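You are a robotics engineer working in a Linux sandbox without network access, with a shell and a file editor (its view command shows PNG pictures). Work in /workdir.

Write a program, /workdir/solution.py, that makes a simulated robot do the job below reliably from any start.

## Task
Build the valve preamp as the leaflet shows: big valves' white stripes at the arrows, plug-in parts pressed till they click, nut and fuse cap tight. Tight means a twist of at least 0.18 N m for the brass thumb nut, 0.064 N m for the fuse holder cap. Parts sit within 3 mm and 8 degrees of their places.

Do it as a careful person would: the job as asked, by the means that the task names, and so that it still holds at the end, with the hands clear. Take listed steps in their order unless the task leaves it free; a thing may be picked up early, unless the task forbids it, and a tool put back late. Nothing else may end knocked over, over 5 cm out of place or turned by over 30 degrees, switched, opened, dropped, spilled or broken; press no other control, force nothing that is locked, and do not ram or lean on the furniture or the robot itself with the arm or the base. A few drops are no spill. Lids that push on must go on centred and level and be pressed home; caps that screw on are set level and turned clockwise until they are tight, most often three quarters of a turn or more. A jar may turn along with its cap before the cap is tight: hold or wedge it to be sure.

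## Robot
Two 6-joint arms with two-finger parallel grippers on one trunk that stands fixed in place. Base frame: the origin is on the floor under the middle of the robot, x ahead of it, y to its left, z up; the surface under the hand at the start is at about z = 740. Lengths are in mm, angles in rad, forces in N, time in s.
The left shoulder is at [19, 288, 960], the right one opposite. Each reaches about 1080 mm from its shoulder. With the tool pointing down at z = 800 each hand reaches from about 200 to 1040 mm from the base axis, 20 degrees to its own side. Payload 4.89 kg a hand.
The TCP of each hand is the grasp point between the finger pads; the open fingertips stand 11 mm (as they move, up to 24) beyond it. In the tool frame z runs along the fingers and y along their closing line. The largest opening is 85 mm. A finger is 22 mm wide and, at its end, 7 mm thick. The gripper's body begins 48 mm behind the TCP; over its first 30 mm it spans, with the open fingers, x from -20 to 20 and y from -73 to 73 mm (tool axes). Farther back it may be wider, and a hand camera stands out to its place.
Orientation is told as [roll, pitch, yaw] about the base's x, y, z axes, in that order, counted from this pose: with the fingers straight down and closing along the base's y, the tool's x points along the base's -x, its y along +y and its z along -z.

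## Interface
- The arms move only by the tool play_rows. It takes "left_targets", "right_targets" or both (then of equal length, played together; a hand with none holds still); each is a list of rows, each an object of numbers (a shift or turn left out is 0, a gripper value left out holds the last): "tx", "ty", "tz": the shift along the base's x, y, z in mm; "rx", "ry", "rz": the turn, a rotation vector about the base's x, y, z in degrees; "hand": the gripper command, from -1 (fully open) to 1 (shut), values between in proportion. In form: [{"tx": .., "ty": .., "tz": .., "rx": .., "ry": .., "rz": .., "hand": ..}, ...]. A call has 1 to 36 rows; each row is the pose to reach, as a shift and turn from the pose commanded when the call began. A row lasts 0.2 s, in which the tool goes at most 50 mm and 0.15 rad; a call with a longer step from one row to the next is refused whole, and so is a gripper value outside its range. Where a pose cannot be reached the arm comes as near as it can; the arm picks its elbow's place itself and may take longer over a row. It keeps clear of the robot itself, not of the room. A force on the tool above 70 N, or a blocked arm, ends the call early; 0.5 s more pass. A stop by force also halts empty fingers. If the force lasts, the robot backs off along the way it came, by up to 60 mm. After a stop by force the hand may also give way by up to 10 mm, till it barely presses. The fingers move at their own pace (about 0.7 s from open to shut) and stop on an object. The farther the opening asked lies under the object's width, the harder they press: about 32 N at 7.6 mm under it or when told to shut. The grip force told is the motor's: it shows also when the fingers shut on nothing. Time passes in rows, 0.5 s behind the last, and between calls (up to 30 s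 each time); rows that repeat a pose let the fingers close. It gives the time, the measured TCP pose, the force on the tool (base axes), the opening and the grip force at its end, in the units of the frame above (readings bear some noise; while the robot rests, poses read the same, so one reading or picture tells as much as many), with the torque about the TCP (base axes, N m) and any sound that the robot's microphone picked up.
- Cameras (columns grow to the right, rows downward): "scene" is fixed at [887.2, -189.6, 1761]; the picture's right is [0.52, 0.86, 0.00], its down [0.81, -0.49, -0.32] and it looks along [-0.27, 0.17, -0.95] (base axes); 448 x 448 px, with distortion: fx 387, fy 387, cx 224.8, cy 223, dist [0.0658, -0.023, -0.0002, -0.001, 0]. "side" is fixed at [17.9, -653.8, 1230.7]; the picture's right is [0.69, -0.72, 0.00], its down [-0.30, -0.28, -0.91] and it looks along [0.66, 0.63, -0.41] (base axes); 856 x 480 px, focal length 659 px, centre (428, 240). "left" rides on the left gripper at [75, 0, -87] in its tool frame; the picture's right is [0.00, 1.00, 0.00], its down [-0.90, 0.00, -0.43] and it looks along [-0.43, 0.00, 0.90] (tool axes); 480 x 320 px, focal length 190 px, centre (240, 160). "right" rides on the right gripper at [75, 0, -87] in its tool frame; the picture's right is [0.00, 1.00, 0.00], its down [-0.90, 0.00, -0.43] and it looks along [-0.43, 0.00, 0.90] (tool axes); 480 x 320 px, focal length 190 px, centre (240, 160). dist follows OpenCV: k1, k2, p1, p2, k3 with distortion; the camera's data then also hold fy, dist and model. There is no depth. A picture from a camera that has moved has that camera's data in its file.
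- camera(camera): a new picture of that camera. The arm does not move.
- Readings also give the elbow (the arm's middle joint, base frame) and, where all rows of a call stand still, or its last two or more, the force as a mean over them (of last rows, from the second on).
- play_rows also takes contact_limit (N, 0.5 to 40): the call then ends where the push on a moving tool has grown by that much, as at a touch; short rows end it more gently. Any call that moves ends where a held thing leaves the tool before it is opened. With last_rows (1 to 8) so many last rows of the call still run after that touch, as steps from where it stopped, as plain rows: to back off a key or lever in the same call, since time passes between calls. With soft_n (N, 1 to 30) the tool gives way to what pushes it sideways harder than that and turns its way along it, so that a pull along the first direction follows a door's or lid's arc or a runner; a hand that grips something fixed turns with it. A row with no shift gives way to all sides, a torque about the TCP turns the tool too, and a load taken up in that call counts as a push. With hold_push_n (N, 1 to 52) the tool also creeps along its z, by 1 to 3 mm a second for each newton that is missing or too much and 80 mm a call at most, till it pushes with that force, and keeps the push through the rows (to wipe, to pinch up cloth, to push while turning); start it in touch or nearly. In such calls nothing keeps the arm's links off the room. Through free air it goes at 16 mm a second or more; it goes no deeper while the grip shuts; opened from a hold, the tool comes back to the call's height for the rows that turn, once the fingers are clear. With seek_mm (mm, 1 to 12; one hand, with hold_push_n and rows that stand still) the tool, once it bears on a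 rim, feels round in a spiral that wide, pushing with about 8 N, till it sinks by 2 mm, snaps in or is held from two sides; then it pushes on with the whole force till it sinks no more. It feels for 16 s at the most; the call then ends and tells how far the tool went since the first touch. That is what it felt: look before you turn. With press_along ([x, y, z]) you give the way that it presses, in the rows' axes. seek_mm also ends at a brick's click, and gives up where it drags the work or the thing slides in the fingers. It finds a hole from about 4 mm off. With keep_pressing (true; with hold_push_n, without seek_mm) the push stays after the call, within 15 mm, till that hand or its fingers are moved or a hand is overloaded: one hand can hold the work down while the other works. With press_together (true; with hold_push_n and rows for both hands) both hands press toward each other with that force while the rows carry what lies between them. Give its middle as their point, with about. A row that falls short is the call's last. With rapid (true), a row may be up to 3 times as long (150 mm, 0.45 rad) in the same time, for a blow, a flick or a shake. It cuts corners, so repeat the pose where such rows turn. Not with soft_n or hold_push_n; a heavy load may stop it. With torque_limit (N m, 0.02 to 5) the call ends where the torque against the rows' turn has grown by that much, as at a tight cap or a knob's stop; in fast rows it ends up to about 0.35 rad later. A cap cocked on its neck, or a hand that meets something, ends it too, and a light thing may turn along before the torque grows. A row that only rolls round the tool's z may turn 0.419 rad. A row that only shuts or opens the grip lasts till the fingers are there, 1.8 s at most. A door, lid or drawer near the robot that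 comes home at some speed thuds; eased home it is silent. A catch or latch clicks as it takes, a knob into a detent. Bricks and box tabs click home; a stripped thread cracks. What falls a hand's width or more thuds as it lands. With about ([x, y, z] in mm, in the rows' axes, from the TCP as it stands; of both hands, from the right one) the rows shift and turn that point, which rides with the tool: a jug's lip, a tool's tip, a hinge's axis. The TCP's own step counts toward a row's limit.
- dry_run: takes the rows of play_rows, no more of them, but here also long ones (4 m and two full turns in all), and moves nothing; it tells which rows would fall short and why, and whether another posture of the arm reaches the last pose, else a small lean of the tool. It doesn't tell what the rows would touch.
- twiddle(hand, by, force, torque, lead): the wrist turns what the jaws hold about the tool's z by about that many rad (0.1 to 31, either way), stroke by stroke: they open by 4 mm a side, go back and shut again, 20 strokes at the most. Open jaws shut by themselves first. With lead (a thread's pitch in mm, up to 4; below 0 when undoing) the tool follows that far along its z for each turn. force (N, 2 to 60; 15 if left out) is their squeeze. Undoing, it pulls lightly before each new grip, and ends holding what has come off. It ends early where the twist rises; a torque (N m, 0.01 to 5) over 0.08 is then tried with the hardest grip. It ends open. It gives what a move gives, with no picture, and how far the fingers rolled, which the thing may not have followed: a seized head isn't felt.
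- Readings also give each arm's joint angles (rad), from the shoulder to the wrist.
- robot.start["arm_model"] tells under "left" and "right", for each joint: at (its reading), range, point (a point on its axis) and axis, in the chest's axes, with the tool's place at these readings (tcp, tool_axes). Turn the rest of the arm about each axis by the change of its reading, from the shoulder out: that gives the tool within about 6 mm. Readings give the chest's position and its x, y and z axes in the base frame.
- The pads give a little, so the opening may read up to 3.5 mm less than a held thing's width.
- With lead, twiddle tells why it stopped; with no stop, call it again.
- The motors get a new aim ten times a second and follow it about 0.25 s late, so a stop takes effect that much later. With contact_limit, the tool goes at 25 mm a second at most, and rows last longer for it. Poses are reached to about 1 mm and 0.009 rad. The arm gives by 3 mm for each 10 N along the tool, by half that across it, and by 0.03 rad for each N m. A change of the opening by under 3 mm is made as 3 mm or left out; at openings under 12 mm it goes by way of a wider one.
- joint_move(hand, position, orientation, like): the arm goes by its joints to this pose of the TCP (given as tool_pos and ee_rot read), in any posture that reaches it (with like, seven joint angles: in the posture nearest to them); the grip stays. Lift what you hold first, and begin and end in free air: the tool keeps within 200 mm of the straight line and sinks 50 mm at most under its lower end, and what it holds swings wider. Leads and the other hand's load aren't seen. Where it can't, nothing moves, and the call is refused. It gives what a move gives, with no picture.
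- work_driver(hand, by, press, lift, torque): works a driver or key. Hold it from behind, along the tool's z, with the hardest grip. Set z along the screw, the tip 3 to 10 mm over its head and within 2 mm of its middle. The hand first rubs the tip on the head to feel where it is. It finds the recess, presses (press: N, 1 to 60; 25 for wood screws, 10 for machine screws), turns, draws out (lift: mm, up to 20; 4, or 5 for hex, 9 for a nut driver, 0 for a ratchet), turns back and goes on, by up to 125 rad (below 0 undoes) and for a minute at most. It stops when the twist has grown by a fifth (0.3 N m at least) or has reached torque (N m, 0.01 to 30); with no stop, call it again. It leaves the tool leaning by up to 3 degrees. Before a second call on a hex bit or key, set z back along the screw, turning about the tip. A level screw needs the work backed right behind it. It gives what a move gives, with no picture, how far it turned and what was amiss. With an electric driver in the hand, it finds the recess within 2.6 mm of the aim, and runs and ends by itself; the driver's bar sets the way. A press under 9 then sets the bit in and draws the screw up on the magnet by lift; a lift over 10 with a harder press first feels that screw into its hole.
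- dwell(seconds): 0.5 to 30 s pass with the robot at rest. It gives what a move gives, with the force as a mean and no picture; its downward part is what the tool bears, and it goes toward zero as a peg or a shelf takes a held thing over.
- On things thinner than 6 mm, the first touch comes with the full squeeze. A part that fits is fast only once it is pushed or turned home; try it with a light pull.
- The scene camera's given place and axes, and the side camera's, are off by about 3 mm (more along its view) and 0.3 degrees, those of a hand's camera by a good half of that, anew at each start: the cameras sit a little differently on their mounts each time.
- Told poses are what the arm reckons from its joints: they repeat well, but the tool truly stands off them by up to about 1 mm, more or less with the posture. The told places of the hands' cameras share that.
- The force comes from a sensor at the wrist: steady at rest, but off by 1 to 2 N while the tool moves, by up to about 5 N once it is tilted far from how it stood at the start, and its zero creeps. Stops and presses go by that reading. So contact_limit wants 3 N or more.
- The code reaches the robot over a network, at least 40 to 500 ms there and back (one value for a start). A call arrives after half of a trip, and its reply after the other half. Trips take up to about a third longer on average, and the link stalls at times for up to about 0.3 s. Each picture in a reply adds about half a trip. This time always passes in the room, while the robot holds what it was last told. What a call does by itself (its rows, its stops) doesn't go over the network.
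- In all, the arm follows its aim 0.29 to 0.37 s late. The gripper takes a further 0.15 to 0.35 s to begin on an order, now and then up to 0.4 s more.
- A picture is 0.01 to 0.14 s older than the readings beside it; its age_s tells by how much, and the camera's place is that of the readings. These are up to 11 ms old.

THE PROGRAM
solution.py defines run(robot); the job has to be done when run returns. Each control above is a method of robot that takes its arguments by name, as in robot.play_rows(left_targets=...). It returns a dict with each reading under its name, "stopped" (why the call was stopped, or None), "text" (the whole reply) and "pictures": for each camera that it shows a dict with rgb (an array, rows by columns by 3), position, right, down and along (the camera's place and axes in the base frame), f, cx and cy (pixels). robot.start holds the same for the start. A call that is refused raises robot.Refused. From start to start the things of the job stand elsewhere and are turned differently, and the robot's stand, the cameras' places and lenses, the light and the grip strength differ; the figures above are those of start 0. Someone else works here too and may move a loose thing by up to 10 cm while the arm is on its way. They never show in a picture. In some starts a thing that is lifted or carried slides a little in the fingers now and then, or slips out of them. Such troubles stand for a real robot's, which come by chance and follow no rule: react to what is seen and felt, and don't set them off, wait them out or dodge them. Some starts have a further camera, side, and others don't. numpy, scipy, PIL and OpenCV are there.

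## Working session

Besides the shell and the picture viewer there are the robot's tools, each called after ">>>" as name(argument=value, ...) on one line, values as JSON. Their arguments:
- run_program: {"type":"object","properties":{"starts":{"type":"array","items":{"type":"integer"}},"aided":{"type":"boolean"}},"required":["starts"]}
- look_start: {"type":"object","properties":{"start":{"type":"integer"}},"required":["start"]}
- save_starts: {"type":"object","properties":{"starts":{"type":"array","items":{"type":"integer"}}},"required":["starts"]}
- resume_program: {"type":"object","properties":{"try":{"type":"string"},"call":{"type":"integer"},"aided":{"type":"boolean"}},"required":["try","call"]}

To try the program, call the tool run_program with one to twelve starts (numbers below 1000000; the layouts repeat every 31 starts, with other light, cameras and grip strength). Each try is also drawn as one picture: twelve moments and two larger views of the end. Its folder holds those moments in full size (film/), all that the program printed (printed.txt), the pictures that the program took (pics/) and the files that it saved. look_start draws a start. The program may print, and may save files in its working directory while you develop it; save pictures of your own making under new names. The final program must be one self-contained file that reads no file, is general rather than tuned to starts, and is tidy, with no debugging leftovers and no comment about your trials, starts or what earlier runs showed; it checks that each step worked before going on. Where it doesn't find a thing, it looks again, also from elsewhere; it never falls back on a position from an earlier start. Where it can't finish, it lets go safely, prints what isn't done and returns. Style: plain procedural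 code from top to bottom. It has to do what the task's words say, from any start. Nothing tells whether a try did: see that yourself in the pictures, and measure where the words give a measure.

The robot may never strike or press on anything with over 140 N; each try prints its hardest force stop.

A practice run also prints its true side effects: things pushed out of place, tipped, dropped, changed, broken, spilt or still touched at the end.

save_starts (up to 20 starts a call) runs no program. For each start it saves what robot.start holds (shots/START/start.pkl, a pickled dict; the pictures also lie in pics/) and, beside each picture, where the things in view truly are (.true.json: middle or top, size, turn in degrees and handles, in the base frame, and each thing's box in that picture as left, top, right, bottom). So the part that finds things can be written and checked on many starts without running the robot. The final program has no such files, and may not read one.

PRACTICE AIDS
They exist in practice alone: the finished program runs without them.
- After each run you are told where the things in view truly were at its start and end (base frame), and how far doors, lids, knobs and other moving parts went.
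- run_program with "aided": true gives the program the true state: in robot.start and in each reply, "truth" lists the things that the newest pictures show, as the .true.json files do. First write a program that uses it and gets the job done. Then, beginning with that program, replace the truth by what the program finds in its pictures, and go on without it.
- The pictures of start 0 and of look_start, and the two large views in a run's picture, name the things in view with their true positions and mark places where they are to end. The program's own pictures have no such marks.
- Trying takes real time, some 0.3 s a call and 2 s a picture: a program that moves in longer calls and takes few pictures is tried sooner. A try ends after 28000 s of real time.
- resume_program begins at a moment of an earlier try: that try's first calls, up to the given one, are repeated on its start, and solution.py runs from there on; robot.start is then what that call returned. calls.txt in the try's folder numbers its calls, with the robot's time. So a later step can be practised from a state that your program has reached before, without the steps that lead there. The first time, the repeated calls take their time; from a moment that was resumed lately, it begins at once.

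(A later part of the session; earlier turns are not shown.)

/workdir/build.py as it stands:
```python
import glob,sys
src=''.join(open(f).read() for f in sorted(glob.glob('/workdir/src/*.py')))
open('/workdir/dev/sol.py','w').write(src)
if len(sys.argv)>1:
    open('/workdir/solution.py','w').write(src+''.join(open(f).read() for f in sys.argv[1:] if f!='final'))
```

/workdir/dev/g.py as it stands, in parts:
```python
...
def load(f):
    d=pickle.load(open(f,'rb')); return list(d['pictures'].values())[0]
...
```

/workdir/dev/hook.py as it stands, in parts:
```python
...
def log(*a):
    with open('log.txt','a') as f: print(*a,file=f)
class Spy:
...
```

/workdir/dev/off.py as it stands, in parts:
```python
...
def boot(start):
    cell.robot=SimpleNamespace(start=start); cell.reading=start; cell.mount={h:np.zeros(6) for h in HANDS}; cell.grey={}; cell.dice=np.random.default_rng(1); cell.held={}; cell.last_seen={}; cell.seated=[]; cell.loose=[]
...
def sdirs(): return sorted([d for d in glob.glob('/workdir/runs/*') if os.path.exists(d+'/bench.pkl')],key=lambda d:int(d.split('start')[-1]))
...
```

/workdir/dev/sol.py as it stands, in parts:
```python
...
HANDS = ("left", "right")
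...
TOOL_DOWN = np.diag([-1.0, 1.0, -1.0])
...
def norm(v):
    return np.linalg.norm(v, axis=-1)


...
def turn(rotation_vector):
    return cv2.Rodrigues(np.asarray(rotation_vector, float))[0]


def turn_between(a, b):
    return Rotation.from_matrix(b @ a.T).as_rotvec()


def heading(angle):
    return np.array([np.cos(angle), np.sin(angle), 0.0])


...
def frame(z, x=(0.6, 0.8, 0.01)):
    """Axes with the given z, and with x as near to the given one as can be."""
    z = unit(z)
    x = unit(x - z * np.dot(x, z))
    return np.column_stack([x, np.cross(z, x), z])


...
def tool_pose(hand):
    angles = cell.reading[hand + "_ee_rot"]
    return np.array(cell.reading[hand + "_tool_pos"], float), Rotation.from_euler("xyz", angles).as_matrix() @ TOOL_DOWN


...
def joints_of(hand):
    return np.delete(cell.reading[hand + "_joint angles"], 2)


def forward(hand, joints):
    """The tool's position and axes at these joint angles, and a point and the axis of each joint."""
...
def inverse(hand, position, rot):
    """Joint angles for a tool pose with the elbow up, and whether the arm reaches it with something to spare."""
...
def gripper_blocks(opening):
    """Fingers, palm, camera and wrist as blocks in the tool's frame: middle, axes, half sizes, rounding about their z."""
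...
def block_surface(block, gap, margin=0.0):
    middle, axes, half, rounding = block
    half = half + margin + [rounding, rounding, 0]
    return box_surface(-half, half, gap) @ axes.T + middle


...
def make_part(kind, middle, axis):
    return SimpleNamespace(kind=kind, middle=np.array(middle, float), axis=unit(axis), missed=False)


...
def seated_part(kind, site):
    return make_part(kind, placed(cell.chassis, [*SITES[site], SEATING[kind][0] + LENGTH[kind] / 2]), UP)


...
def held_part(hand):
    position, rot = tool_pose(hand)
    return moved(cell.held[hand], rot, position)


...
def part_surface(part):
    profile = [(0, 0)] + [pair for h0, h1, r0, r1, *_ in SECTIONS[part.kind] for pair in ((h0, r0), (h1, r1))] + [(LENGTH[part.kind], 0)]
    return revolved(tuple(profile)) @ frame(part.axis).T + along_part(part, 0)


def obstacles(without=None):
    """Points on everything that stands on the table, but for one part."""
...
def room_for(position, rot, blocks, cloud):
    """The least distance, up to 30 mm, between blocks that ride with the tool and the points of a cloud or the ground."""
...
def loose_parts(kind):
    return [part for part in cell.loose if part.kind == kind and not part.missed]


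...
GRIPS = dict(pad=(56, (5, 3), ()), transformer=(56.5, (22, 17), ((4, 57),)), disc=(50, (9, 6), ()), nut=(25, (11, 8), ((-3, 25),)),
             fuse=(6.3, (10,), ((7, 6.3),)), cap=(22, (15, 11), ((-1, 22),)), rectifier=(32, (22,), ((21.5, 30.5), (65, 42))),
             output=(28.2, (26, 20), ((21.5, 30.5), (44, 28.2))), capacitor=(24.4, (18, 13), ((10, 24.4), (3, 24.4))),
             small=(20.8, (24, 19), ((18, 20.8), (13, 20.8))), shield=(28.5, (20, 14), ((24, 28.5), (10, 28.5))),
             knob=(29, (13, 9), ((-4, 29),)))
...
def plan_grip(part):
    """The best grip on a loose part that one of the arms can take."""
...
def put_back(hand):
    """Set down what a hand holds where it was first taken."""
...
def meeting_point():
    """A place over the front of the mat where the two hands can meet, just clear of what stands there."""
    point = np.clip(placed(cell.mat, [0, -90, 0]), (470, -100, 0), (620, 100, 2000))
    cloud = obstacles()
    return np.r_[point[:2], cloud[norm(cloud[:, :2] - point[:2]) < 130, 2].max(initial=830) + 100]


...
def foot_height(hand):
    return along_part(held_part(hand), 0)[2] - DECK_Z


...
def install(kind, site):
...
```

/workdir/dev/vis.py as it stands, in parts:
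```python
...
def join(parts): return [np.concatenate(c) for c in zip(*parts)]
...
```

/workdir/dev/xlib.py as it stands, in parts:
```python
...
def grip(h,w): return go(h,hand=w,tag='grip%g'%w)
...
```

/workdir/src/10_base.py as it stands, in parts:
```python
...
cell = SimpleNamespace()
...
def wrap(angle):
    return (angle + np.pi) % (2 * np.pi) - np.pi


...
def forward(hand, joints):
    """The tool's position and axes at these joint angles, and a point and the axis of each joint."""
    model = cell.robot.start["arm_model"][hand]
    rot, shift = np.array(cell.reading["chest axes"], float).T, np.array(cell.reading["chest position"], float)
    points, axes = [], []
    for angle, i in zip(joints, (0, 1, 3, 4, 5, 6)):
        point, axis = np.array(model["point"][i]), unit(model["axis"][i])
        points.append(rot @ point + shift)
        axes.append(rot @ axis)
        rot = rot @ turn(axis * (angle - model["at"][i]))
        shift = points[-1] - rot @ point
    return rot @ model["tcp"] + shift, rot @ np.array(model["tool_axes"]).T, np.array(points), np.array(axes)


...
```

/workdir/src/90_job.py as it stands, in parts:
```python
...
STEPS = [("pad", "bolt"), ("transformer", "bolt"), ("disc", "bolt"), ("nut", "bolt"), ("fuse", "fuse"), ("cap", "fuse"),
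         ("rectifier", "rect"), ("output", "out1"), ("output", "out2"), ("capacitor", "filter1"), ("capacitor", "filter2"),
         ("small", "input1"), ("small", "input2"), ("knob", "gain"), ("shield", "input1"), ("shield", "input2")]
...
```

```bash
cd /workdir && cat src/80_fitting.py src/90_job.py dev/hook.py dev/off.py dev/x7.py dev/det.py dev/gt.py
```

```text
# ---------------------------------------------------------------- putting a part in its place

PLUG_IN = ("rectifier", "output", "capacitor", "small", "knob", "shield")
TALL = ("fuse", "rectifier", "output", "capacitor", "small", "shield")
TIGHT = dict(nut=0.26, cap=0.085)


def relocate_chassis(view):
    """Fit the chassis to a picture taken over it, leaving out what the parts cover; tell whether it was still there."""
    view = dict(view, free=view["free"].copy())
    for part in seated_parts() + [held_part(hand) for hand in cell.held]:
        paint(view["free"], view, rings_of(part, 2), 0)
    pose, found = fit_edges(lambda x: [(view, *edges_at(CHASSIS_EDGES, x))], cell.chassis, (2, 2, 0.05, 0.01), (3, 2, 1.5, 1, 0.7))
    if found > 0.3:
        cell.chassis = pose
    return found > 0.3


def pose_over(hand, site, height, yaw):
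    """The tool's pose that holds its part upright with the foot this high over a site, turned to this yaw."""
    part = cell.held[hand]
    rot = frame(UP, heading(yaw)) @ frame(part.axis, (1, 0, 0) if part.stripe is None else part.stripe).T
    return placed(cell.chassis, [*SITES[site], height]) - rot @ along_part(part, 0), rot


def choose_yaw(hand, site):
    """The yaw at which to seat the held part: a big valve's stripe has to face the arrow, any other wants room."""
    part, cloud = cell.held[hand], obstacles()
    cloud = cloud[norm(cloud - placed(cell.chassis, [*SITES[site], 0]) - UP * 60) > 0]
    if part.stripe is None:
        yaws, costs = cell.chassis[3] + np.arange(24) * np.pi / 12, np.zeros(24)
    else:
        yaws, costs = cell.chassis[3] - np.pi / 2 + np.array([0, 0.25, -0.25]), np.array([0, 20, 20])
    poses = [pose_over(hand, site, SEATING[part.kind][0] + 6, yaw) for yaw in yaws]
    blocks = gripper_blocks(part.width + 12)
    merits = [min(room_for(*pose, blocks, cloud), 12) - 0.3 * abs(inverse(hand, *pose)[0][5]) for pose in poses] - costs
    for i in np.argsort(-merits):
        if arm_fits(hand, *poses[i], cloud) and can_reach(hand, [(poses[i][0] + 80 * UP, poses[i][1]), poses[i]]):
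            return yaws[i]
    raise Trouble(f"the place of the {part.kind} is out of reach")


def foot_height(hand):
    return along_part(held_part(hand), 0)[2] - DECK_Z


def heard_click():
    return any(word in line for line in cell.reading["text"].split("\n") if line.startswith("heard") for word in ("snap", "click"))


def lower(hand, height):
    """Lower the held part until its foot is at this height or bears on something; tell whether it clicked."""
    for _ in range(3):
        shift_by(hand, UP * (height - foot_height(hand)), contact_limit=4)
        if heard_click() or foot_height(hand) < height + 1 or force_along(hand) > 2:
            break
    return heard_click()


def push(hand, force, rows, **options):
    play({hand: [as_row()] * rows}, hold_push_n=force, press_along=[0, 0, -1], **options)
    return heard_click()


def bring_to_site(hand, site):
    """Hold the part just over the rim of its site, as judged from a picture of both; gives the yaw."""
    kind = cell.held[hand].kind
    park(OTHER[hand])
    yaw = choose_yaw(hand, site)
    travel(hand, *pose_over(hand, site, SEATING[kind][1] + 28, yaw))
    view = look(hand)
    if not relocate_chassis(view):
        cell.chassis_moved = True
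        raise Trouble("the chassis has moved")
    if kind not in TALL:
        refit_held(hand, [view], 1.5)
    align(hand, *pose_over(hand, site, SEATING[kind][1] + 4, yaw))
    return yaw


def regrip(hand, site, angle):
    """Leave the part standing in its socket and take it anew with the wrist turned by this angle."""
    part, stripe = held_part(hand), tool_pose(hand)[1] @ cell.held[hand].stripe
    position, rot = tool_pose(hand)
    rot = frame(-UP, turn(UP * angle) @ rot[:, 0])
    grip = grip_at(part, LENGTH[part.kind] - GRIPS[part.kind][1][0] + 4, rot, part.width, 4, 6, 0)
    let_go(hand, grip.opening, 40)
    move({hand: backed_off(grip.position, rot, 40)})
    close_on(hand, part, grip)
    cell.held[hand].stripe = stripe @ tool_pose(hand)[1]


def seat(hand, site):
    """Lower the held part into its site, feeling for the way in where it bears on the rim, and press it home."""
    kind = cell.held[hand].kind
    goal = dict(nut=48, cap=15).get(kind, SEATING[kind][0])
    yaw = bring_to_site(hand, site)
    clicked = lower(hand, goal - 1)
    for _ in range(2):
        if not clicked and foot_height(hand) > goal + 4.5:
            clicked = push(hand, 9, 5, seek_mm=4) or lower(hand, goal - 1)
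    inside = foot_height(hand) < goal + (7 if kind in PLUG_IN else 4.5)
    if inside and cell.held[hand].stripe is not None and abs(wrap(yaw - cell.chassis[3] + np.pi / 2)) > 0.1:
        regrip(hand, site, OUTWARD[hand] * np.sign(joints_of(hand)[5]) * -np.pi / 2)
        move({hand: pose_over(hand, site, foot_height(hand) + 1, cell.chassis[3] - np.pi / 2)}, pace=0.3)
    for force in (24, 28, 32):
        if kind in PLUG_IN and inside and not clicked:
            clicked = push(hand, force, 9)
    if not inside or (kind in PLUG_IN and not clicked):
        shift_by(hand, UP * (SEATING[kind][1] + 30 - foot_height(hand)), 10)
        raise Trouble(f"the {kind} did not go home")
    let_go(hand, cell.held[hand].width + 12, 25 + LENGTH[kind] - cell.held[hand].middle[2])
    cell.seated.append((kind, site))


def roll(hand, angle, step, **options):
    """Turn the tool clockwise about its own axis."""
    count, axis = int(np.ceil(abs(angle) / step)), tool_pose(hand)[1][:, 2]
    return play({hand: [as_row(rotation=axis * angle * (i + 1) / count) for i in range(count)]}, **options)


def take_upright(hand, kind, site, height):
    """Stand the open fingers round a nut or a cap on its thread, with the wrist wound back for a long stroke."""
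    width, depths, _ = GRIPS[kind]
    position = placed(cell.chassis, [*SITES[site], height + LENGTH[kind] - depths[0] + fingertip(width)])
    joints = inverse(hand, position, TOOL_DOWN)[0]
    rot = frame(-UP, forward(hand, np.r_[joints[:5], 2.7 * OUTWARD[hand]])[1][:, 0])
    travel(hand, position + 45 * UP, rot, width + 12)
    relocate_chassis(look(hand))
    position[:2] = placed(cell.chassis, [*SITES[site], 0])[:2]
    align(hand, position + 20 * UP, rot)
    shift_by(hand, position - tool_pose(hand)[0], contact_limit=5)


def tighten_nut(hand):
    """Run the nut down in long strokes, then turn it slowly until it takes the twist."""
    width = GRIPS["nut"][0]
    take_upright(hand, "nut", "bolt", 48)
    start = tool_pose(hand)[0]
    for stroke in range(16):
        set_grip(hand, 0)
        if abs(opening_of(hand) - width) > 3:
            break
        stopped = roll(hand, 5.2, 0.4, hold_push_n=3, torque_limit=0.1)
        set_grip(hand, width + 11)
        roll(hand, OUTWARD[hand] * joints_of(hand)[5] - 2.7, 0.4)
        shift_by(hand, (start - tool_pose(hand)[0]) * [1, 1, 0])
        if stopped and stroke > 1:
            set_grip(hand, 0)
            if roll(hand, 1.0, 0.03, torque_limit=TIGHT["nut"]):
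                return True
    return False


def tighten_cap(hand):
    take_upright(hand, "cap", "fuse", 15)
    for _ in range(3):
        cell.reading = cell.robot.twiddle(hand=hand, by=14, force=15, torque=TIGHT["cap"], lead=1.0)
        if cell.reading["stopped"] and "rose to the torque" in cell.reading["stopped"]:
            return True
    return False


def tighten(hand, kind):
    tight = tighten_nut(hand) if kind == "nut" else tighten_cap(hand)
    set_grip(hand, GRIPS[kind][0] + 14)
    shift_by(hand, 50 * UP)
    if not tight:
        raise Trouble(f"the {kind} did not come tight")


def looks_seated(hand, kind, site):
    part = seated_part(kind, site)
    fit, found = refine(part, [look(hand)], [1.5, 1.5, 1.5], 0.01)
    return found > 0.2 and norm(fit.middle - part.middle) < 3


def install(kind, site):
    if (kind, site) not in cell.seated:
        hand = next(iter(cell.held), None) or pick_up(kind)
        if not held_by_top(hand):
            show(hand)
            hand = hand_over(hand)
        if kind in TALL:
            show(hand)
        seat(hand, site)
        cell.worker = hand
    if kind in TIGHT:
        tighten(cell.worker, kind)
    looks_seated(cell.worker, kind, site)


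# ---------------------------------------------------------------- the job

STEPS = [("pad", "bolt"), ("transformer", "bolt"), ("disc", "bolt"), ("nut", "bolt"), ("fuse", "fuse"), ("cap", "fuse"),
         ("rectifier", "rect"), ("output", "out1"), ("output", "out2"), ("capacitor", "filter1"), ("capacitor", "filter2"),
         ("small", "input1"), ("small", "input2"), ("knob", "gain"), ("shield", "input1"), ("shield", "input2")]


def take_stock():
    find_bench()
    park("right")
    views = survey_views(915)
    fit_mat(views)
    measure_grey(views)
    find_leaflet(views)
    for view in views:
        weigh_colours(view)
    update_parts(views)


def run(robot):
    vars(cell).update(robot=robot, reading=robot.start, dice=np.random.default_rng(1), mount={hand: np.zeros(6) for hand in HANDS},
                      grey={}, loose=[], seated=[], held={}, last_seen={})
    take_stock()
    for kind, site in STEPS:
        for _ in range(5):
            try:
                install(kind, site)
                break
            except Trouble as trouble:
                print(trouble)
        else:
            print("not done:", kind)
            break
    for hand in HANDS:
        park(hand)


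import pickle as _pk, os as _os, time as _time, traceback as _tb
def log(*a):
    with open('log.txt','a') as f: print(*a,file=f)
class Spy:
    def __init__(s,robot): s.r=robot; s.start=robot.start; s.Refused=robot.Refused; s.n=0; s.truth={}; s.t0=_time.time(); s.pics=0; s.save=True
    def __getattr__(s,name):
        def call(**kw):
            import sys
            who=[f.name for f in _tb.extract_stack()[:-1] if f.name not in('play','<module>','<lambda>','<listcomp>','<dictcomp>')][-3:]
            r=getattr(s.r,name)(**kw); s.n+=1
            if r.get('truth') is not None: s.last_truth=r['truth']
            if name=='camera':
                if s.save: _pk.dump(dict(pictures=r['pictures'],truth=r.get('truth'),read={k:v for k,v in cell.reading.items() if k not in('pictures','truth')},mount=dict(cell.mount),who=who),open('v%04d.pkl'%s.n,'wb'))
                log(s.n,'camera',kw['camera'],'/'.join(who)); return r
            extra=[l for l in r['text'].split('\n') if not l.startswith(('left_','right_','t:','chest','left joints','right joints','taken','stops so','stopped in'))]
            opts={k:v for k,v in kw.items() if not k.endswith('_targets') and k!='rapid'}
            log(s.n,name if name!='play_rows' else '','/'.join(who),opts or '','t',r.get('t'),'real',round(_time.time()-s.t0),('STOP '+r['stopped'].split(';')[0]) if r.get('stopped') else '',extra or '')
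            if 't' in r:
                for h in HANDS:
                    if h+'_targets' in kw or kw.get('hand')==h: log('     ',h[0],r[h+'_tool_pos'],r[h+'_ee_rot'],'F',r[h+'_wrist_force'],'T',r[h+'_torque'],'w',r[h+'_gripper_width'],r[h+'_gripper_force'])
            return r
        return call
import sys,pickle,json,time,glob,os; sys.path.insert(0,'/workdir/dev')
os.system('python3 /workdir/build.py')
import sol; from sol import *
def boot(start):
    cell.robot=SimpleNamespace(start=start); cell.reading=start; cell.mount={h:np.zeros(6) for h in HANDS}; cell.grey={}; cell.dice=np.random.default_rng(1); cell.held={}; cell.last_seen={}; cell.seated=[]; cell.loose=[]
def truth0(s):
    out={}
    for f in glob.glob('/workdir/shots/%d/pics/*.true.json'%s):
        for t in json.load(open(f))['things']: out[(t['name'],tuple(t['centre']))]=t
    return list(out.values())
def save(name,im): cv2.imwrite('/workdir/tmp/'+name,np.clip(im,0,255).astype(np.uint8)[...,::-1] if im.ndim==3 else np.clip(im,0,255).astype(np.uint8))
def tile(ims,cols):
    ims=list(ims)
    while len(ims)%cols: ims.append(ims[0]*0)
    return np.vstack([np.hstack(ims[i:i+cols]) for i in range(0,len(ims),cols)])
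NAMES={'rubber transformer pad':'pad','ring transformer':'transformer','steel clamp disc':'disc','brass thumb nut':'nut','cartridge fuse':'fuse','fuse holder cap':'cap','rectifier valve':'rectifier','output valve':'output','filter capacitor':'capacitor','small input valve':'small','valve shield':'shield','large gain knob':'knob'}
def sdirs(): return sorted([d for d in glob.glob('/workdir/runs/*') if os.path.exists(d+'/bench.pkl')],key=lambda d:int(d.split('start')[-1]))
def load_view(f):
    d=pickle.load(open(f,'rb')); cell.reading=d['read']; h=list(d['pictures'])[0]; v=make_view(d['pictures'][h],h); v['truth']=d['truth']; return v
def load_run(d):
    boot(pickle.load(open(d+'/start.pkl','rb'))); b=pickle.load(open(d+'/bench.pkl','rb')); cell.mount=b['mount']; cell.chassis=b['chassis']; cell.mat=b['mat']
    return [load_view(f) for f in sorted(glob.glob(d+'/v*.pkl'))[:42]]
def raw_truth(V):
    out=[]
    for v in V:
        for t in v['truth'] or []:
            if t['name'] in NAMES:
                out=[o for o in out if not(o['name']==t['name'] and norm(np.subtract(o['centre'],t['centre']))<15)]+[t]
    return out
def crop(v,p,parts=(),size=130,px=200,colours=None):
    c=project(v,p); s=px/(size*v['focal']/((p-v['eye'])@v['axes'][2])); M=np.array([[s,0,px/2-s*c[0]],[0,s,px/2-s*c[1]]])
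    im=cv2.warpAffine(v['image'].astype(np.float32),M,(px,px),flags=cv2.INTER_CUBIC); im=(np.clip(im,0,255)/255)**.75*255
    for k,q in enumerate(parts):
        for u in (project(v,outline(q,v['eye'])[0])-c)*s+px/2: cv2.circle(im,(int(round(u[0])),int(round(u[1]))),1,(colours or [(0,255,0)]*99)[k],-1)
    return im
def run(robot):
    cell.robot=Spy(robot); cell.reading=robot.start; cell.mount={h:np.zeros(6) for h in HANDS}
    _pk.dump(robot.start,open('start.pkl','wb'))
    find_bench(); log('bench',cell.chassis.round(3),cell.mat.round(3),cell.mount)
    survey_views(915)
    _pk.dump(dict(chassis=cell.chassis,mat=cell.mat,mount=cell.mount),open('bench.pkl','wb'))
    if int(_os.getcwd().split('start')[-1])%31==23:
        def T(): log('TRUTH',[(t['centre'],t['yaw'],t['tilt']) for t in cell.reading['truth'] if t['name']=='output valve'])
        park('right')
        for name,z,w in (('rubber transformer pad',781,56),('ring transformer',777,57),('brass thumb nut',775,26)):
            p=[t for t in robot.start['truth'] if t['name']==name][0]['centre']
            move({'left':(np.r_[p[:2],900],TOOL_DOWN)},w+14); move({'left':(np.r_[p[:2],z],TOOL_DOWN)},pace=.5); T()
            play({'left':[as_row(opening=w-8)]}); T(); play({'left':[as_row((0,0,5))]*10}); T(); play({'left':[as_row((0,0,-5))]}); play({'left':[as_row(opening=w+14)]}); play({'left':[as_row((0,0,45)),as_row((0,0,90))]}); T()
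        move({'right':([583,-195,950],TOOL_DOWN)},50); move({'right':([583,-195,852],TOOL_DOWN)},pace=.5); T(); play({'right':[as_row(opening=20)]}); T(); play({'right':[as_row()]*10}); T()
from off import *
np.set_printoptions(precision=2,suppress=True,linewidth=170)
for d in sdirs():
    if len(sys.argv)>1 and d[-2:] not in sys.argv[1:]: continue
    V=load_run(d); measure_grey(V); find_leaflet(V); [weigh_colours(v) for v in V]; t=time.time(); P=find_parts(V,[]); t=time.time()-t
    G=pickle.load(open(d+'/gt.pkl','rb')); txt=''
    for p in P:
        g=min([g for g in G if g.kind==p.kind],key=lambda g:norm(g.middle-p.middle),default=None)
        p.err=None if g is None else (norm(g.middle-p.middle),np.degrees(np.arccos(min(1,g.axis@p.axis))))
        if g is None: txt+=' [%s %s tilt %.0f c%.2f f%.2f]'%(p.kind,local(cell.mat,p.middle).round(),np.degrees(np.arccos(p.axis[2])),p.colour,p.found)
        elif p.err[0]>3 or p.err[1]>6: txt+=' BAD %s(%.0fmm,%.0fdeg,t%d c%.2f f%.2f)'%(p.kind,*p.err,g.tilt,p.colour,p.found)
    print(d[-2:],len(P),'%.0fs'%t,txt,flush=True); pickle.dump((P,cell.leaflet,cell.grey),open(d+'/det.pkl','wb'))
from off import *
for d in sdirs():
    if os.path.exists(d+'/gt.pkl') and len(sys.argv)<2: continue
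    V=load_run(d); G=[]; txt=''
    for t in raw_truth(V):
        k=NAMES[t['name']]; c=np.array(t['centre']); W=views_of(c,V,10); tl=np.radians(t['tilt'])
        if t['tilt']<3: p=make_part(k,c,UP); q,f=refine(p,W,[1.5,1.5,1.5],.003)
        else:
            R=[refine(make_part(k,c,heading(a)*np.sin(tl)+UP*np.cos(tl)),W,[.3,.3,.3],.1,(3,2,1)) for a in np.arange(0,6.28,.2618)]
            p=max(R,key=lambda r:r[1])[0]; p.middle=c; q,f=refine(p,W,[1.5,1.5,1.5],.02)
        p.tilt=t['tilt']; p.found=f; p.fit=q; p.yaw=t['yaw']; G.append(p)
        if t['tilt']>=3: txt+=' %s(t%d/%d,dy%d,f%.2f)'%(k[:4],t['tilt'],np.degrees(np.arccos(p.axis[2])),np.degrees(wrap(np.arctan2(p.axis[1],p.axis[0])-np.radians(t['yaw']))),f)
    pickle.dump(G,open(d+'/gt.pkl','wb')); print(d[-2:],len(G),txt)
```

View /workdir/start0/pics/000_side.png

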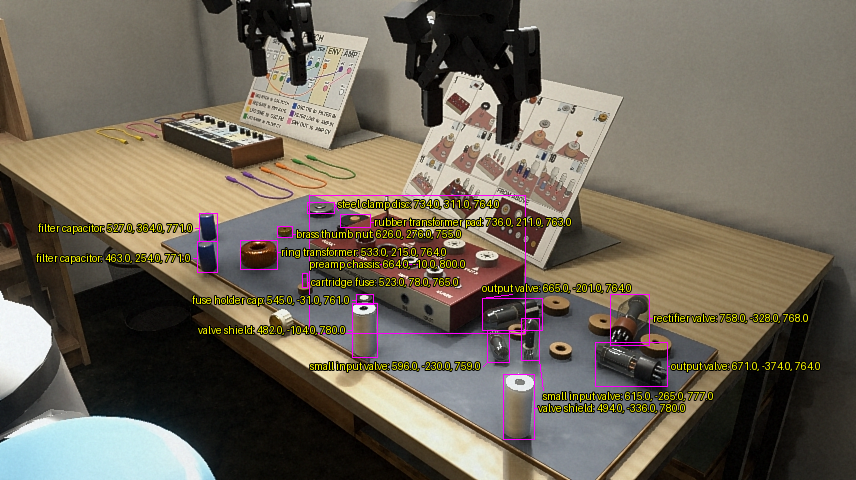

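```bash
cd /workdir && cat showlog.sh; ls runs; ls runs/009_start0 | head -30; nproc; free -g; df -h /workdir | tail -1; cat dev/sheet.py
```

```text
#!/bin/bash
grep -B${3:-2} -E "$2" $1/log.txt | grep -v '^--' | sed 's/stop None//; s/ \[\]$//; s/; the commanded pose[^[]*/ /; s/stop stopped in//; s/the force on the tool changed by as much as was asked/TOUCH/' | cut -c1-300
003_start0
004_start0
005_start0
005_start19
005_start3
005_start5
006_start0
007_start0
008_start0
008_start23
008_start3
008_start31
009_start23
009_start54
009_start6
009_start9
010_start62
010_start63
010_start64
010_start65
011_start66
011_start67
011_start68
011_start69
011_start70
011_start71
011_start72
011_start75
011_start77
011_start80
011_start81
011_start85
2
               total        used        free      shared  buff/cache   available
Mem:               3           0           3           0           0           3
Swap:              0           0           0
/dev/vda        252G  2.7G   79G   4% /
import sys,pickle,cv2,numpy as np
# sheet.py out scale l t r b cols files...
out=sys.argv[1]; s=float(sys.argv[2]); l,t,r,b,cols=map(int,sys.argv[3:8]); ims=[]
for f in sys.argv[8:]:
    im=cv2.imread(f) if f.endswith('png') else list(pickle.load(open(f,'rb'))['pictures'].values())[0]['rgb'][...,::-1]
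    im=cv2.resize(np.ascontiguousarray(im[t:b,l:r]),None,fx=s,fy=s,interpolation=cv2.INTER_CUBIC)
    cv2.putText(im,f.split('/')[-1][:-4],(3,14),0,.45,(0,255,255)); ims.append(im)
while len(ims)%cols: ims.append(ims[0]*0)
cv2.imwrite(out,np.vstack([np.hstack(ims[i:i+cols]) for i in range(0,len(ims),cols)]))ls: cannot access 'runs/009_start0': No such file or directory
```

```bash
cd /workdir && python3 - <<'E'
import re
p='src/10_base.py'; s=open(p).read()
s=s.replace('cell.robot.start["arm_model"][hand]','cell.arms[hand]'); open(p,'w').write(s)
p='src/90_job.py'; s=open(p).read()
s=s.replace('robot=robot, reading=robot.start, dice','robot=robot, reading=robot.start, arms=robot.start["arm_model"], dice'); open(p,'w').write(s)
p='dev/off.py'; s=open(p).read()
s=s.replace("cell.reading=start;","cell.reading=start; cell.arms=start['arm_model'];"); open(p,'w').write(s)
E
cat > dev/t12.py <<'E'
from off import *
np.set_printoptions(precision=1,suppress=True,linewidth=170)
sol.park=lambda h:None; sol.can_reach=lambda h,p:True
for d in sdirs():
    if len(sys.argv)>1 and d[-2:] not in sys.argv[1:]: continue
    boot(pickle.load(open(d+'/start.pkl','rb'))); b=pickle.load(open(d+'/bench.pkl','rb')); cell.mount=b['mount']; cell.chassis=b['chassis']; cell.mat=b['mat']
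    P,cell.leaflet,cell.grey=pickle.load(open(d+'/det.pkl','rb')); cell.loose=list(P); txt=''; t=time.time()
    for kind,site in STEPS:
        part=max(loose_parts(kind), key=lambda part: min(cKDTree(obstacles(part)).query(part_surface(part))[0].min(), 12) + 5 * part.axis[2])
        try:
            g=plan_grip(part); lean=np.degrees(np.arccos(-g.rot[2,2]))
            if g.room<3 or lean>15: txt+=' %s(%s t%.0f room %.1f lean %.0f)'%(kind,g.hand[0],np.degrees(np.arccos(part.axis[2])),g.room,lean)
        except Trouble as e: txt+=' !!'+str(e)
        cell.loose=[p for p in cell.loose if p is not part]; cell.seated.append((kind,site))
    print(d[-2:],'%.0fs'%(time.time()-t),meeting_point(),txt,flush=True)
E
cd dev && timeout 550 python3 t12.py
```

```text
Traceback (most recent call last):
  File "/workdir/dev/t12.py", line 9, in <module>
    part=max(loose_parts(kind), key=lambda part: min(cKDTree(obstacles(part)).query(part_surface(part))[0].min(), 12) + 5 * part.axis[2])
             ~~~~~~~~~~~^^^^^^
  File "/workdir/dev/sol.py", line 990, in loose_parts
    return [part for part in cell.loose if part.kind == kind and not part.missed]
                                                                     ^^^^^^^^^^^
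AttributeError: 'types.SimpleNamespace' object has no attribute 'missed'
```

```bash
cd /workdir/dev && sed -i "s/cell.loose=list(P);/cell.loose=list(P); [setattr(p,'missed',False) for p in P];/" t12.py && timeout 570 python3 t12.py
```

```text
62 24s [539.  -10.3 959. ] 
63 23s [ 470.   -59.9 1002. ]  output(r t92 room 7.0 lean 25)
64 36s [592.6  47.5 959. ]  output(r t93 room 6.7 lean 15) capacitor(l t0 room 7.0 lean 24)
65 28s [ 470.    39.4 1002. ]  cap(l t82 room -0.4 lean 46)
66 26s [470.   89.4 988.4]  output(r t92 room 7.0 lean 25)
67 22s [ 470.   -58.4 1002. ]  knob(r t32 room 7.0 lean 20)
68 22s [ 470.     7.2 1002. ] 
69 23s [470.   36.3 988.4]  transformer(l t27 room 7.0 lean 27)
70 23s [ 470.   -56.4 1002. ]  output(r t92 room 2.4 lean 2)
71 38s [ 470.   -61.4 1002. ] 
72 24s [ 470.    87.6 1002. ] 
75 24s [ 470.    38.8 1002. ]  knob(r t26 room 7.0 lean 26)
77 23s [ 470. -100. 1002.] 
80 31s [490.9  60.6 959. ]  output(r t96 room -13.1 lean 38) knob(r t44 room 7.0 lean 44)
81 24s [ 470.   -10.5 1002. ]  output(r t94 room -44.3 lean 26)
85 30s [ 470.  100. 1002.] 
```

```bash
cd /workdir && cat > dev/fake.py <<'E'
# kinematic stand-in robot: catches code errors, reach problems and modelled collisions
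from off import *
import traceback
np.set_printoptions(precision=1,suppress=True,linewidth=170)
class Fake:
    Refused=ValueError
    def __init__(s,start):
        s.start=start; s.r={k:v for k,v in start.items() if k not in('pictures','truth')}; s.r['stopped']=None; s.t=0; s.w={h:0 for h in HANDS}; s.strokes=0; s.notes=[]; s.skip=None
    def note(s,m):
        who='/'.join([f.name for f in traceback.extract_stack() if f.filename.endswith('sol.py') and f.name not in('play','move','shift_by','install','<listcomp>')][-3:])
        m='%s[%s] %s'%(s.step,who,m)
        if not s.notes or s.notes[-1].split('|')[0]!=m.split('|')[0]: s.notes.append(m)
    def play_rows(s,**kw):
        r=dict(s.r,stopped=None,text=''); R={h:kw[h+'_targets'] for h in HANDS if h+'_targets' in kw}; n=len(next(iter(R.values())))
        assert 1<=n<=36,n
        P={h:tool_pose(h) for h in HANDS}; P0=dict(P); J={h:joints_of(h) for h in HANDS}; k=3 if kw.get('rapid') else 1
        cloud=obstacles(s.skip) if hasattr(cell,'leaflet') else None; s.t+=.5+.1
        for i in range(n):
            dt=.2
            for h in R:
                w=R[h][i]; p=P0[h][0]+[w['tx'],w['ty'],w['tz']]; rot=turn(np.radians([w['rx'],w['ry'],w['rz']]))@P0[h][1]
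                a=turn_between(P[h][1],rot); roll=norm(np.cross(a,rot[:,2]))<.01
                if norm(p-P[h][0])>50*k or norm(a)>max(.15*k,.419*roll): s.note('REFUSED| step %.0f %.2f'%(norm(p-P[h][0]),norm(a)))
                if 'contact_limit' in kw: dt=max(dt,norm(p-P[h][0])/25)
                j,ok=inverse(h,p,rot)
                if not ok and norm(forward(h,j)[0]-p)>2: s.note('unreachable %s| %s %s'%(h,p,np.degrees(j)))
                elif np.abs(j-J[h]).max()>1.2: s.note('joint jump %s| %s -> %s'%(h,np.degrees(J[h]),np.degrees(j)))
                J[h]=j; P[h]=p,rot
                if 'hand' in w: r[h+'_gripper_width']=max((1-w['hand'])*42.5,s.w[h] if w['hand']>.99 else 0); dt+=.8*(n==1)
                if cloud is not None:
                    room=room_for(p,rot,gripper_blocks(r[h+'_gripper_width']),cloud)
                    if room<0 and not s.quiet: s.note('hits %s| %.0f at %s'%(h,room,p))
            if norm(P['left'][0]-P['right'][0])<330:
                pts=np.concatenate([block_surface(b,6) for b in gripper_blocks(r['left_gripper_width'])[:-2]])@P['left'][1].T+P['left'][0]
                room=room_for(*P['right'],gripper_blocks(r['right_gripper_width']),pts)
                if room<2: s.note('hands meet| %.0f'%room)
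            s.t+=dt
        for h in R:
            r[h+'_tool_pos']=P[h][0]; r[h+'_ee_rot']=Rotation.from_matrix(P[h][1]@TOOL_DOWN.T).as_euler('xyz'); r[h+'_joint angles']=np.insert(J[h],2,0)
        if kw.get('hold_push_n',0)>15: r['text']='heard: snap'
        if 'torque_limit' in kw:
            s.strokes+=1
            if s.strokes>7: r['stopped']='the torque grew'
        s.r=r; return r
    def dry_run(s,**kw): s.t+=.2; return dict(text='every row is in reach')
    def twiddle(s,**kw): s.t+=45; return dict(s.r,stopped='the twist at the wrist rose to the torque asked for')
    def camera(s,camera): s.t+=.8; return dict(pictures={camera:s.start['pictures'][camera]})
orig=dict(vars(sol))
def close_on(hand,part,grip):
    cell.robot.w[hand]=grip.width; cell.robot.skip=part; cell.robot.quiet=not any(part is p for p in cell.loose); orig['close_on'](hand,part,grip); cell.robot.quiet=False
def take_upright(hand,kind,*a): cell.robot.w[hand]=GRIPS[kind][0]; orig['take_upright'](hand,kind,*a)
def tighten(*a): cell.robot.quiet=True; orig['tighten'](*a); cell.robot.quiet=False
def refine(part,views,*a,**k):
    f=make_part(part.kind,part.middle,part.axis); f.views=views; return f,.9
sol.close_on=close_on; sol.take_upright=take_upright; sol.refine=refine; sol.tighten=tighten
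sol.update_parts=lambda *a:None; sol.weigh_colours=lambda v:None; sol.colour_score=lambda *a:[1]; sol.relocate_chassis=lambda *a:True
sol.stripe_of=lambda p,v:(frame(p.axis)@heading(cell.dice.uniform(0,7)),1)
if os.path.exists('/workdir/dev/fake_more.py'): exec(open('/workdir/dev/fake_more.py').read())
for d in sdirs():
    if len(sys.argv)>1 and d[-2:] not in sys.argv[1:]: continue
    st=pickle.load(open(d+'/start.pkl','rb')); boot(st); b=pickle.load(open(d+'/bench.pkl','rb')); cell.mount=b['mount']; cell.chassis=b['chassis']; cell.mat=b['mat']
    P,cell.leaflet,cell.grey=pickle.load(open(d+'/det.pkl','rb')); cell.loose=list(P); [setattr(p,'missed',False) for p in P]; F=cell.robot=Fake(st); F.quiet=False; t=time.time()
    for kind,site in STEPS:
        F.step=kind
        try: install(kind,site)
        except Trouble as e: F.note('TROUBLE '+str(e)); cell.held.clear()
    print(d[-2:],'sim %.0f real %.0f'%(F.t,time.time()-t)); print('\n'.join('   '+n for n in F.notes),flush=True)
E
cd dev && timeout 570 python3 fake.py 62
```

```text
62 sim 996 real 63
   pad[seat/lower] hits left| -3 at [704.6  91.  815. ]
   disc[seat/lower] hits left| -1 at [704.6  91.  848.2]
```

```bash
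cd /workdir/dev && (timeout 560 python3 fake.py 63 64 65 66 67 68 69 > ../tmp/f1.txt 2>&1 & sleep 2; timeout 560 python3 fake.py 70 71 72 75 77 80 81 > ../tmp/f2.txt 2>&1; wait); cat ../tmp/f1.txt ../tmp/f2.txt | grep -v -E "^   (pad|disc)\[seat/lower\]" | cut -c1-170
```

```text
63 sim 978 real 55
   rectifier[pick_up/look_around/travel] joint jump right| [-12.4   3.9 134.2 138.1  90.  176.5] -> [  -3.8    6.5  131.3  137.8   90.  -174.9]
64 sim 971 real 78
65 sim 988 real 68
   cap[pick_up/close_on] hits left| -0 at [325.5  59.5 762.9]
   cap[pick_up/close_on/set_grip] hits left| -3 at [325.5  59.5 762.9]
66 sim 970 real 76
67 sim 996 real 56
68 sim 941 real 62
69 sim 940 real 50
70 sim 1013 real 52
   cap[pick_up/close_on/set_grip] hits right| -0 at [260.4 -68.6 768.7]
   cap[hand_over/close_on] hands meet| 1
   cap[hand_over/close_on/set_grip] hands meet| 0
   cap[hand_over/let_go/set_grip] hands meet| 0
71 sim 931 real 55
72 sim 920 real 62
75 sim 943 real 53
77 sim 942 real 56
80 sim 966 real 64
   output[pick_up/close_on] hits right| -13 at [ 680.3 -125.2  777.6]
   output[pick_up/close_on/set_grip] hits right| -9 at [ 680.3 -125.2  777.6]
81 sim 979 real 68
   output[pick_up/travel] hits right| -3 at [ 546.9 -140.9  841.8]
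   output[pick_up/close_on] hits right| -82 at [ 548.5 -148.   801.2]
   output[pick_up/close_on/set_grip] hits right| -42 at [ 547.1 -158.4  779.7]
   output[pick_up] hits right| -12 at [ 547.1 -158.4  789.7]
```

```bash
cd /workdir && cat > dev/wrap.py <<'E'


# ---- dev wrappers: log estimates against the truth, snapshot state for resume
np.set_printoptions(precision=1,suppress=True,linewidth=200)
NAMES={'rubber transformer pad':'pad','ring transformer':'transformer','steel clamp disc':'disc','brass thumb nut':'nut','cartridge fuse':'fuse','fuse holder cap':'cap','rectifier valve':'rectifier','output valve':'output','filter capacitor':'capacitor','small input valve':'small','valve shield':'shield','large gain knob':'knob'}
def _truth(part):
    T=[t for t in getattr(cell.robot,'last_truth',None) or [] if NAMES.get(t['name'])==part.kind]
    return min(T,key=lambda t:norm(t['centre']-part.middle),default=None)
def _cmp(part,rot=None):
    t=_truth(part); s='est %s tilt %.1f'%(part.middle,np.degrees(np.arccos(np.clip(part.axis[2],-1,1))))
    if t:
        e=part.middle-t['centre']; s+=' true %s tilt %s yaw %s err %s'%(t['centre'],t['tilt'],t['yaw'],e)
        if rot is not None: s+=' errtool %s'%(e@rot)
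    return s
def _state(tag):
    for h,p in cell.held.items():
        q=held_part(h); s=''
        if p.stripe is not None:
            d=tool_pose(h)[1]@p.stripe; s=' estyaw %.1f chassis %.1f'%(np.degrees(wrap(np.arctan2(d[1],d[0])+np.pi/2)),np.degrees(wrap(cell.chassis[3])))
        log('#',tag,h,p.kind,'intool',p.middle,(p.axis*57.3),'foot %.1f'%foot_height(h),_cmp(q,tool_pose(h)[1])+s)
def _wrap(name,before=None,after=None):
    f=globals()[name]
    def g(*a,**k):
        if before: before(*a,**k)
        try: r=f(*a,**k)
        except Trouble as e:
            if not hasattr(e,'told'): log('#! TROUBLE in',name,e); e.told=True
            raise
        if after: after(r,*a,**k)
        return r
    globals()[name]=g
def _snap(kind,site):
    log('#### install',kind,site,'call',cell.robot.n,'t',cell.reading.get('t'))
    _pk.dump({k:v for k,v in vars(cell).items() if k not in('robot','reading')},open('cell%04d.pkl'%cell.robot.n,'wb'))
_wrap('install',_snap,lambda r,kind,site:log('# done',kind,site,_cmp(seated_part(kind,site))))
for _n in 'close_on pick_up show hand_over bring_to_site lower push regrip'.split(): _wrap(_n,None,lambda r,*a,_n=_n,**k:_state(_n+' '+str(r if _n in('lower','push') else '')))
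_wrap('plan_grip',None,lambda g,part:log('# grip',part.kind,g.hand,'room %.1f gap %s lean %.0f'%(g.room,g.gap,np.degrees(np.arccos(-g.rot[2,2]))),'score %.2f'%part.score,_cmp(part)))
_wrap('refit_held',None,lambda r,*a:log('# refit found %.2f'%r[1]))
_wrap('stripe_of',None,lambda r,*a:log('# stripe contrast %.2f'%r[1]))
_wrap('relocate_chassis',None,lambda r,*a:log('# chassis',r,cell.chassis[:3],'%.2f'%np.degrees(cell.chassis[3])))
_wrap('looks_seated',None,lambda r,*a:log('# looks_seated',r))
_wrap('update_parts',None,lambda r,*a:log('# loose',len(cell.loose),'missed',[p.kind for p in cell.loose if p.missed]))
_run=run
def run(robot):
    _pk.dump(robot.start,open('start.pkl','wb'))
    try: _run(Spy(robot))
    except BaseException:
        log('#! CRASH',_tb.format_exc()); print(_tb.format_exc()[-400:])
    log('#### end t',cell.reading.get('t'))
E
python3 - <<'E'
p='/workdir/src/90_job.py'; s=open(p).read()
s=s.replace('''        for _ in range(5):
            try:''','''        for _ in range(3):
            try:''').replace('''            print("not done:", kind)
            break
''','''            print("not done:", kind)
            for hand in list(cell.held):
                put_back(hand)
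''')
open(p,'w').write(s)
E
python3 build.py dev/hook.py dev/wrap.py && python3 -c "import solution"
```

```text
(no output)
```

>>> run_program(starts=[62,63,64,68], aided=true)

```text
start 62: the program ran to its end; ended at 1501 s after 812 calls; force stops 0; side effects: none; picture: runs/012_start62/film.png
truly, at the start (base frame, mm): preamp chassis middle [664.0, -10.0, 800.0], turned -89.0 degrees; rubber transformer pad middle [736.0, 211.0, 763.0], turned -89.0 degrees; ring transformer middle [533.0, 215.0, 764.0], turned 138.0 degrees; steel clamp disc middle [734.0, 311.0, 764.0], turned -89.0 degrees; cartridge fuse middle [523.0, 78.0, 765.0], turned -89.0 degrees; brass thumb nut middle [626.0, 276.0, 755.0], turned -175.0 degrees; rectifier valve middle [758.0, -327.0, 768.0], turned 98.0 degrees; output valve middle [665.0, -201.0, 764.0], turned 70.0 degrees; output valve middle [671.0, -373.0, 764.0], turned -178.0 degrees; small input valve middle [596.0, -230.0, 759.0], turned 140.0 degrees; valve shield middle [483.0, -103.0, 780.0], turned -92.0 degrees; small input valve middle [615.0, -264.0, 777.0], turned -12.0 degrees; valve shield middle [494.0, -335.0, 780.0], turned 23.0 degrees; filter capacitor middle [463.0, 254.0, 771.0], turned 168.0 degrees; filter capacitor middle [526.0, 364.0, 771.0], turned 98.0 degrees; fuse holder cap middle [545.0, -31.0, 761.0], turned -64.0 degrees
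truly, at the end (base frame, mm): preamp chassis middle [665.0, -9.0, 800.0], turned -89.0 degrees; rubber transformer pad middle [706.0, 92.0, 799.0], turned -120.0 degrees; ring transformer middle [706.0, 92.0, 816.0], turned 108.0 degrees; steel clamp disc middle [706.0, 91.0, 834.0], turned 21.0 degrees; cartridge fuse middle [622.0, 111.0, 813.0], turned -118.0 degrees; brass thumb nut middle [706.0, 92.0, 843.0], turned 94.0 degrees; rectifier valve middle [709.0, 12.0, 850.0], turned -90.0 degrees; output valve middle [711.0, -116.0, 843.0], turned -90.0 degrees; output valve middle [710.0, -53.0, 843.0], turned -90.0 degrees; small input valve middle [631.0, -87.0, 827.0], turned 105.0 degrees; valve shield middle [631.0, -87.0, 828.0], turned -136.0 degrees; small input valve middle [630.0, -38.0, 827.0], turned 19.0 degrees; valve shield middle [630.0, -38.0, 828.0], turned 52.0 degrees; filter capacitor middle [629.0, 11.0, 819.0], turned 94.0 degrees; filter capacitor middle [628.0, 58.0, 819.0], turned 54.0 degrees; fuse holder cap middle [623.0, 110.0, 821.0], turned -22.0 degrees
the place of the output is out of reach
the knob was not gripped
the knob was not gripped
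the knob was not gripped
not done: knob

start 63: the program ran to its end; ended at 1467 s after 821 calls; force stops 0; side effects: none; picture: runs/012_start63/film.png
truly, at the start (base frame, mm): preamp chassis middle [465.0, -60.0, 800.0], turned -90.0 degrees; rubber transformer pad middle [540.0, 160.0, 763.0], turned -90.0 degrees; ring transformer middle [256.0, 241.0, 762.0], turned -60.0 degrees; steel clamp disc middle [540.0, 260.0, 764.0], turned -90.0 degrees; cartridge fuse middle [325.0, 30.0, 765.0], turned -90.0 degrees; brass thumb nut middle [475.0, 322.0, 755.0], turned 98.0 degrees; rectifier valve middle [529.0, -352.0, 779.0], turned -150.0 degrees; output valve middle [570.0, -278.0, 764.0], turned -5.0 degrees; output valve middle [577.0, -485.0, 763.0], turned -168.0 degrees; small input valve middle [496.0, -279.0, 777.0], turned -167.0 degrees; valve shield middle [370.0, -247.0, 780.0], turned 135.0 degrees; small input valve middle [394.0, -333.0, 777.0], turned -40.0 degrees; valve shield middle [286.0, -197.0, 780.0], turned -127.0 degrees; filter capacitor middle [635.0, 271.0, 752.0], turned 88.0 degrees; filter capacitor middle [340.0, 196.0, 771.0], turned -105.0 degrees; fuse holder cap middle [266.0, -39.0, 761.0], turned 21.0 degrees
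truly, at the end (base frame, mm): preamp chassis middle [465.0, -60.0, 800.0], turned -90.0 degrees; rubber transformer pad middle [508.0, 41.0, 799.0], turned -136.0 degrees; ring transformer middle [509.0, 40.0, 816.0], turned 164.0 degrees; steel clamp disc middle [508.0, 40.0, 834.0], turned 174.0 degrees; cartridge fuse middle [425.0, 61.0, 813.0], turned -120.0 degrees; brass thumb nut middle [508.0, 41.0, 843.0], turned 17.0 degrees; rectifier valve middle [510.0, -39.0, 850.0], turned -92.0 degrees; output valve middle [510.0, -167.0, 843.0], turned -90.0 degrees; output valve middle [510.0, -104.0, 843.0], turned -91.0 degrees; small input valve middle [430.0, -137.0, 827.0], turned -122.0 degrees; valve shield middle [430.0, -137.0, 828.0], turned -151.0 degrees; small input valve middle [430.0, -88.0, 827.0], turned 35.0 degrees; valve shield middle [430.0, -88.0, 828.0], turned -104.0 degrees; filter capacitor middle [637.0, 262.0, 753.0], turned 63.0 degrees; filter capacitor middle [430.0, 8.0, 819.0], turned -164.0 degrees; fuse holder cap middle [425.0, 60.0, 821.0], turned 90.0 degrees
the place of the rectifier is out of reach
the capacitor was not gripped
the capacitor has moved
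the capacitor did not go home
not done: capacitor

start 64: the program ran to its end; ended at 1409 s after 820 calls; force stops 0; side effects: none; picture: runs/012_start64/film.png
truly, at the start (base frame, mm): preamp chassis middle [681.0, -40.0, 800.0], turned -135.0 degrees; rubber transformer pad middle [889.0, 63.0, 763.0], turned -135.0 degrees; ring transformer middle [887.0, 162.0, 764.0], turned 48.0 degrees; steel clamp disc middle [960.0, 134.0, 764.0], turned -135.0 degrees; cartridge fuse middle [645.0, 123.0, 765.0], turned -135.0 degrees; brass thumb nut middle [886.0, 260.0, 755.0], turned -167.0 degrees; rectifier valve middle [476.0, -272.0, 768.0], turned 149.0 degrees; output valve middle [541.0, -172.0, 764.0], turned -154.0 degrees; output valve middle [437.0, -371.0, 764.0], turned -146.0 degrees; small input valve middle [515.0, -178.0, 779.0], turned -135.0 degrees; valve shield middle [504.0, -336.0, 780.0], turned 140.0 degrees; small input valve middle [444.0, -173.0, 759.0], turned 21.0 degrees; valve shield middle [453.0, -31.0, 780.0], turned -177.0 degrees; filter capacitor middle [1006.0, 180.0, 771.0], turned 141.0 degrees; filter capacitor middle [772.0, 191.0, 771.0], turned 120.0 degrees; fuse holder cap middle [552.0, 66.0, 761.0], turned -126.0 degrees
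truly, at the end (base frame, mm): preamp chassis middle [681.0, -41.0, 800.0], turned -135.0 degrees; rubber transformer pad middle [782.0, 0.0, 799.0], turned -151.0 degrees; ring transformer middle [783.0, 0.0, 816.0], turned 18.0 degrees; steel clamp disc middle [783.0, 0.0, 834.0], turned -6.0 degrees; cartridge fuse middle [737.0, 73.0, 813.0], turned -165.0 degrees; brass thumb nut middle [782.0, 0.0, 843.0], turned 143.0 degrees; rectifier valve middle [727.0, -58.0, 850.0], turned -134.0 degrees; output valve middle [637.0, -149.0, 843.0], turned -139.0 degrees; output valve middle [681.0, -104.0, 843.0], turned -137.0 degrees; small input valve middle [602.0, -71.0, 827.0], turned -104.0 degrees; valve shield middle [602.0, -71.0, 828.0], turned -177.0 degrees; small input valve middle [637.0, -36.0, 827.0], turned 46.0 degrees; valve shield middle [637.0, -36.0, 828.0], turned -162.0 degrees; filter capacitor middle [704.0, 32.0, 819.0], turned 142.0 degrees; filter capacitor middle [671.0, -1.0, 819.0], turned 120.0 degrees; fuse holder cap middle [737.0, 73.0, 821.0], turned -140.0 degrees
the place of the output is out of reach
the place of the output is out of reach

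start 68: the program ran to its end; ended at 1179 s after 765 calls; force stops 0; side effects: none; picture: runs/012_start68/film.png
truly, at the start (base frame, mm): preamp chassis middle [461.0, 6.0, 800.0], turned -90.0 degrees; rubber transformer pad middle [538.0, 226.0, 763.0], turned -90.0 degrees; ring transformer middle [290.0, 316.0, 764.0], turned 162.0 degrees; steel clamp disc middle [538.0, 326.0, 764.0], turned -90.0 degrees; cartridge fuse middle [322.0, 97.0, 765.0], turned -90.0 degrees; brass thumb nut middle [377.0, 300.0, 755.0], turned -94.0 degrees; rectifier valve middle [614.0, -278.0, 762.0], turned -122.0 degrees; output valve middle [479.0, -216.0, 764.0], turned 19.0 degrees; output valve middle [582.0, -354.0, 764.0], turned 58.0 degrees; small input valve middle [392.0, -214.0, 777.0], turned -21.0 degrees; valve shield middle [549.0, -411.0, 780.0], turned -103.0 degrees; small input valve middle [435.0, -249.0, 777.0], turned -113.0 degrees; valve shield middle [457.0, -401.0, 780.0], turned -121.0 degrees; filter capacitor middle [265.0, 245.0, 771.0], turned -102.0 degrees; filter capacitor middle [335.0, 55.0, 771.0], turned -30.0 degrees; fuse holder cap middle [281.0, 50.0, 761.0], turned -73.0 degrees
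truly, at the end (base frame, mm): preamp chassis middle [461.0, 6.0, 800.0], turned -90.0 degrees; rubber transformer pad middle [504.0, 107.0, 799.0], turned -136.0 degrees; ring transformer middle [505.0, 106.0, 816.0], turned 162.0 degrees; steel clamp disc middle [505.0, 106.0, 834.0], turned 177.0 degrees; cartridge fuse middle [421.0, 127.0, 813.0], turned -121.0 degrees; brass thumb nut middle [504.0, 106.0, 843.0], turned 171.0 degrees; rectifier valve middle [506.0, 26.0, 850.0], turned -93.0 degrees; output valve middle [506.0, -39.0, 843.0], turned -91.0 degrees; output valve middle [505.0, -102.0, 843.0], turned -92.0 degrees; small input valve middle [426.0, -22.0, 827.0], turned 54.0 degrees; valve shield middle [426.0, -22.0, 828.0], turned -44.0 degrees; small input valve middle [425.0, -71.0, 827.0], turned -52.0 degrees; valve shield middle [425.0, -71.0, 828.0], turned -31.0 degrees; filter capacitor middle [426.0, 27.0, 819.0], turned -163.0 degrees; filter capacitor middle [426.0, 74.0, 819.0], turned -75.0 degrees; fuse holder cap middle [421.0, 127.0, 821.0], turned -99.0 degrees
```

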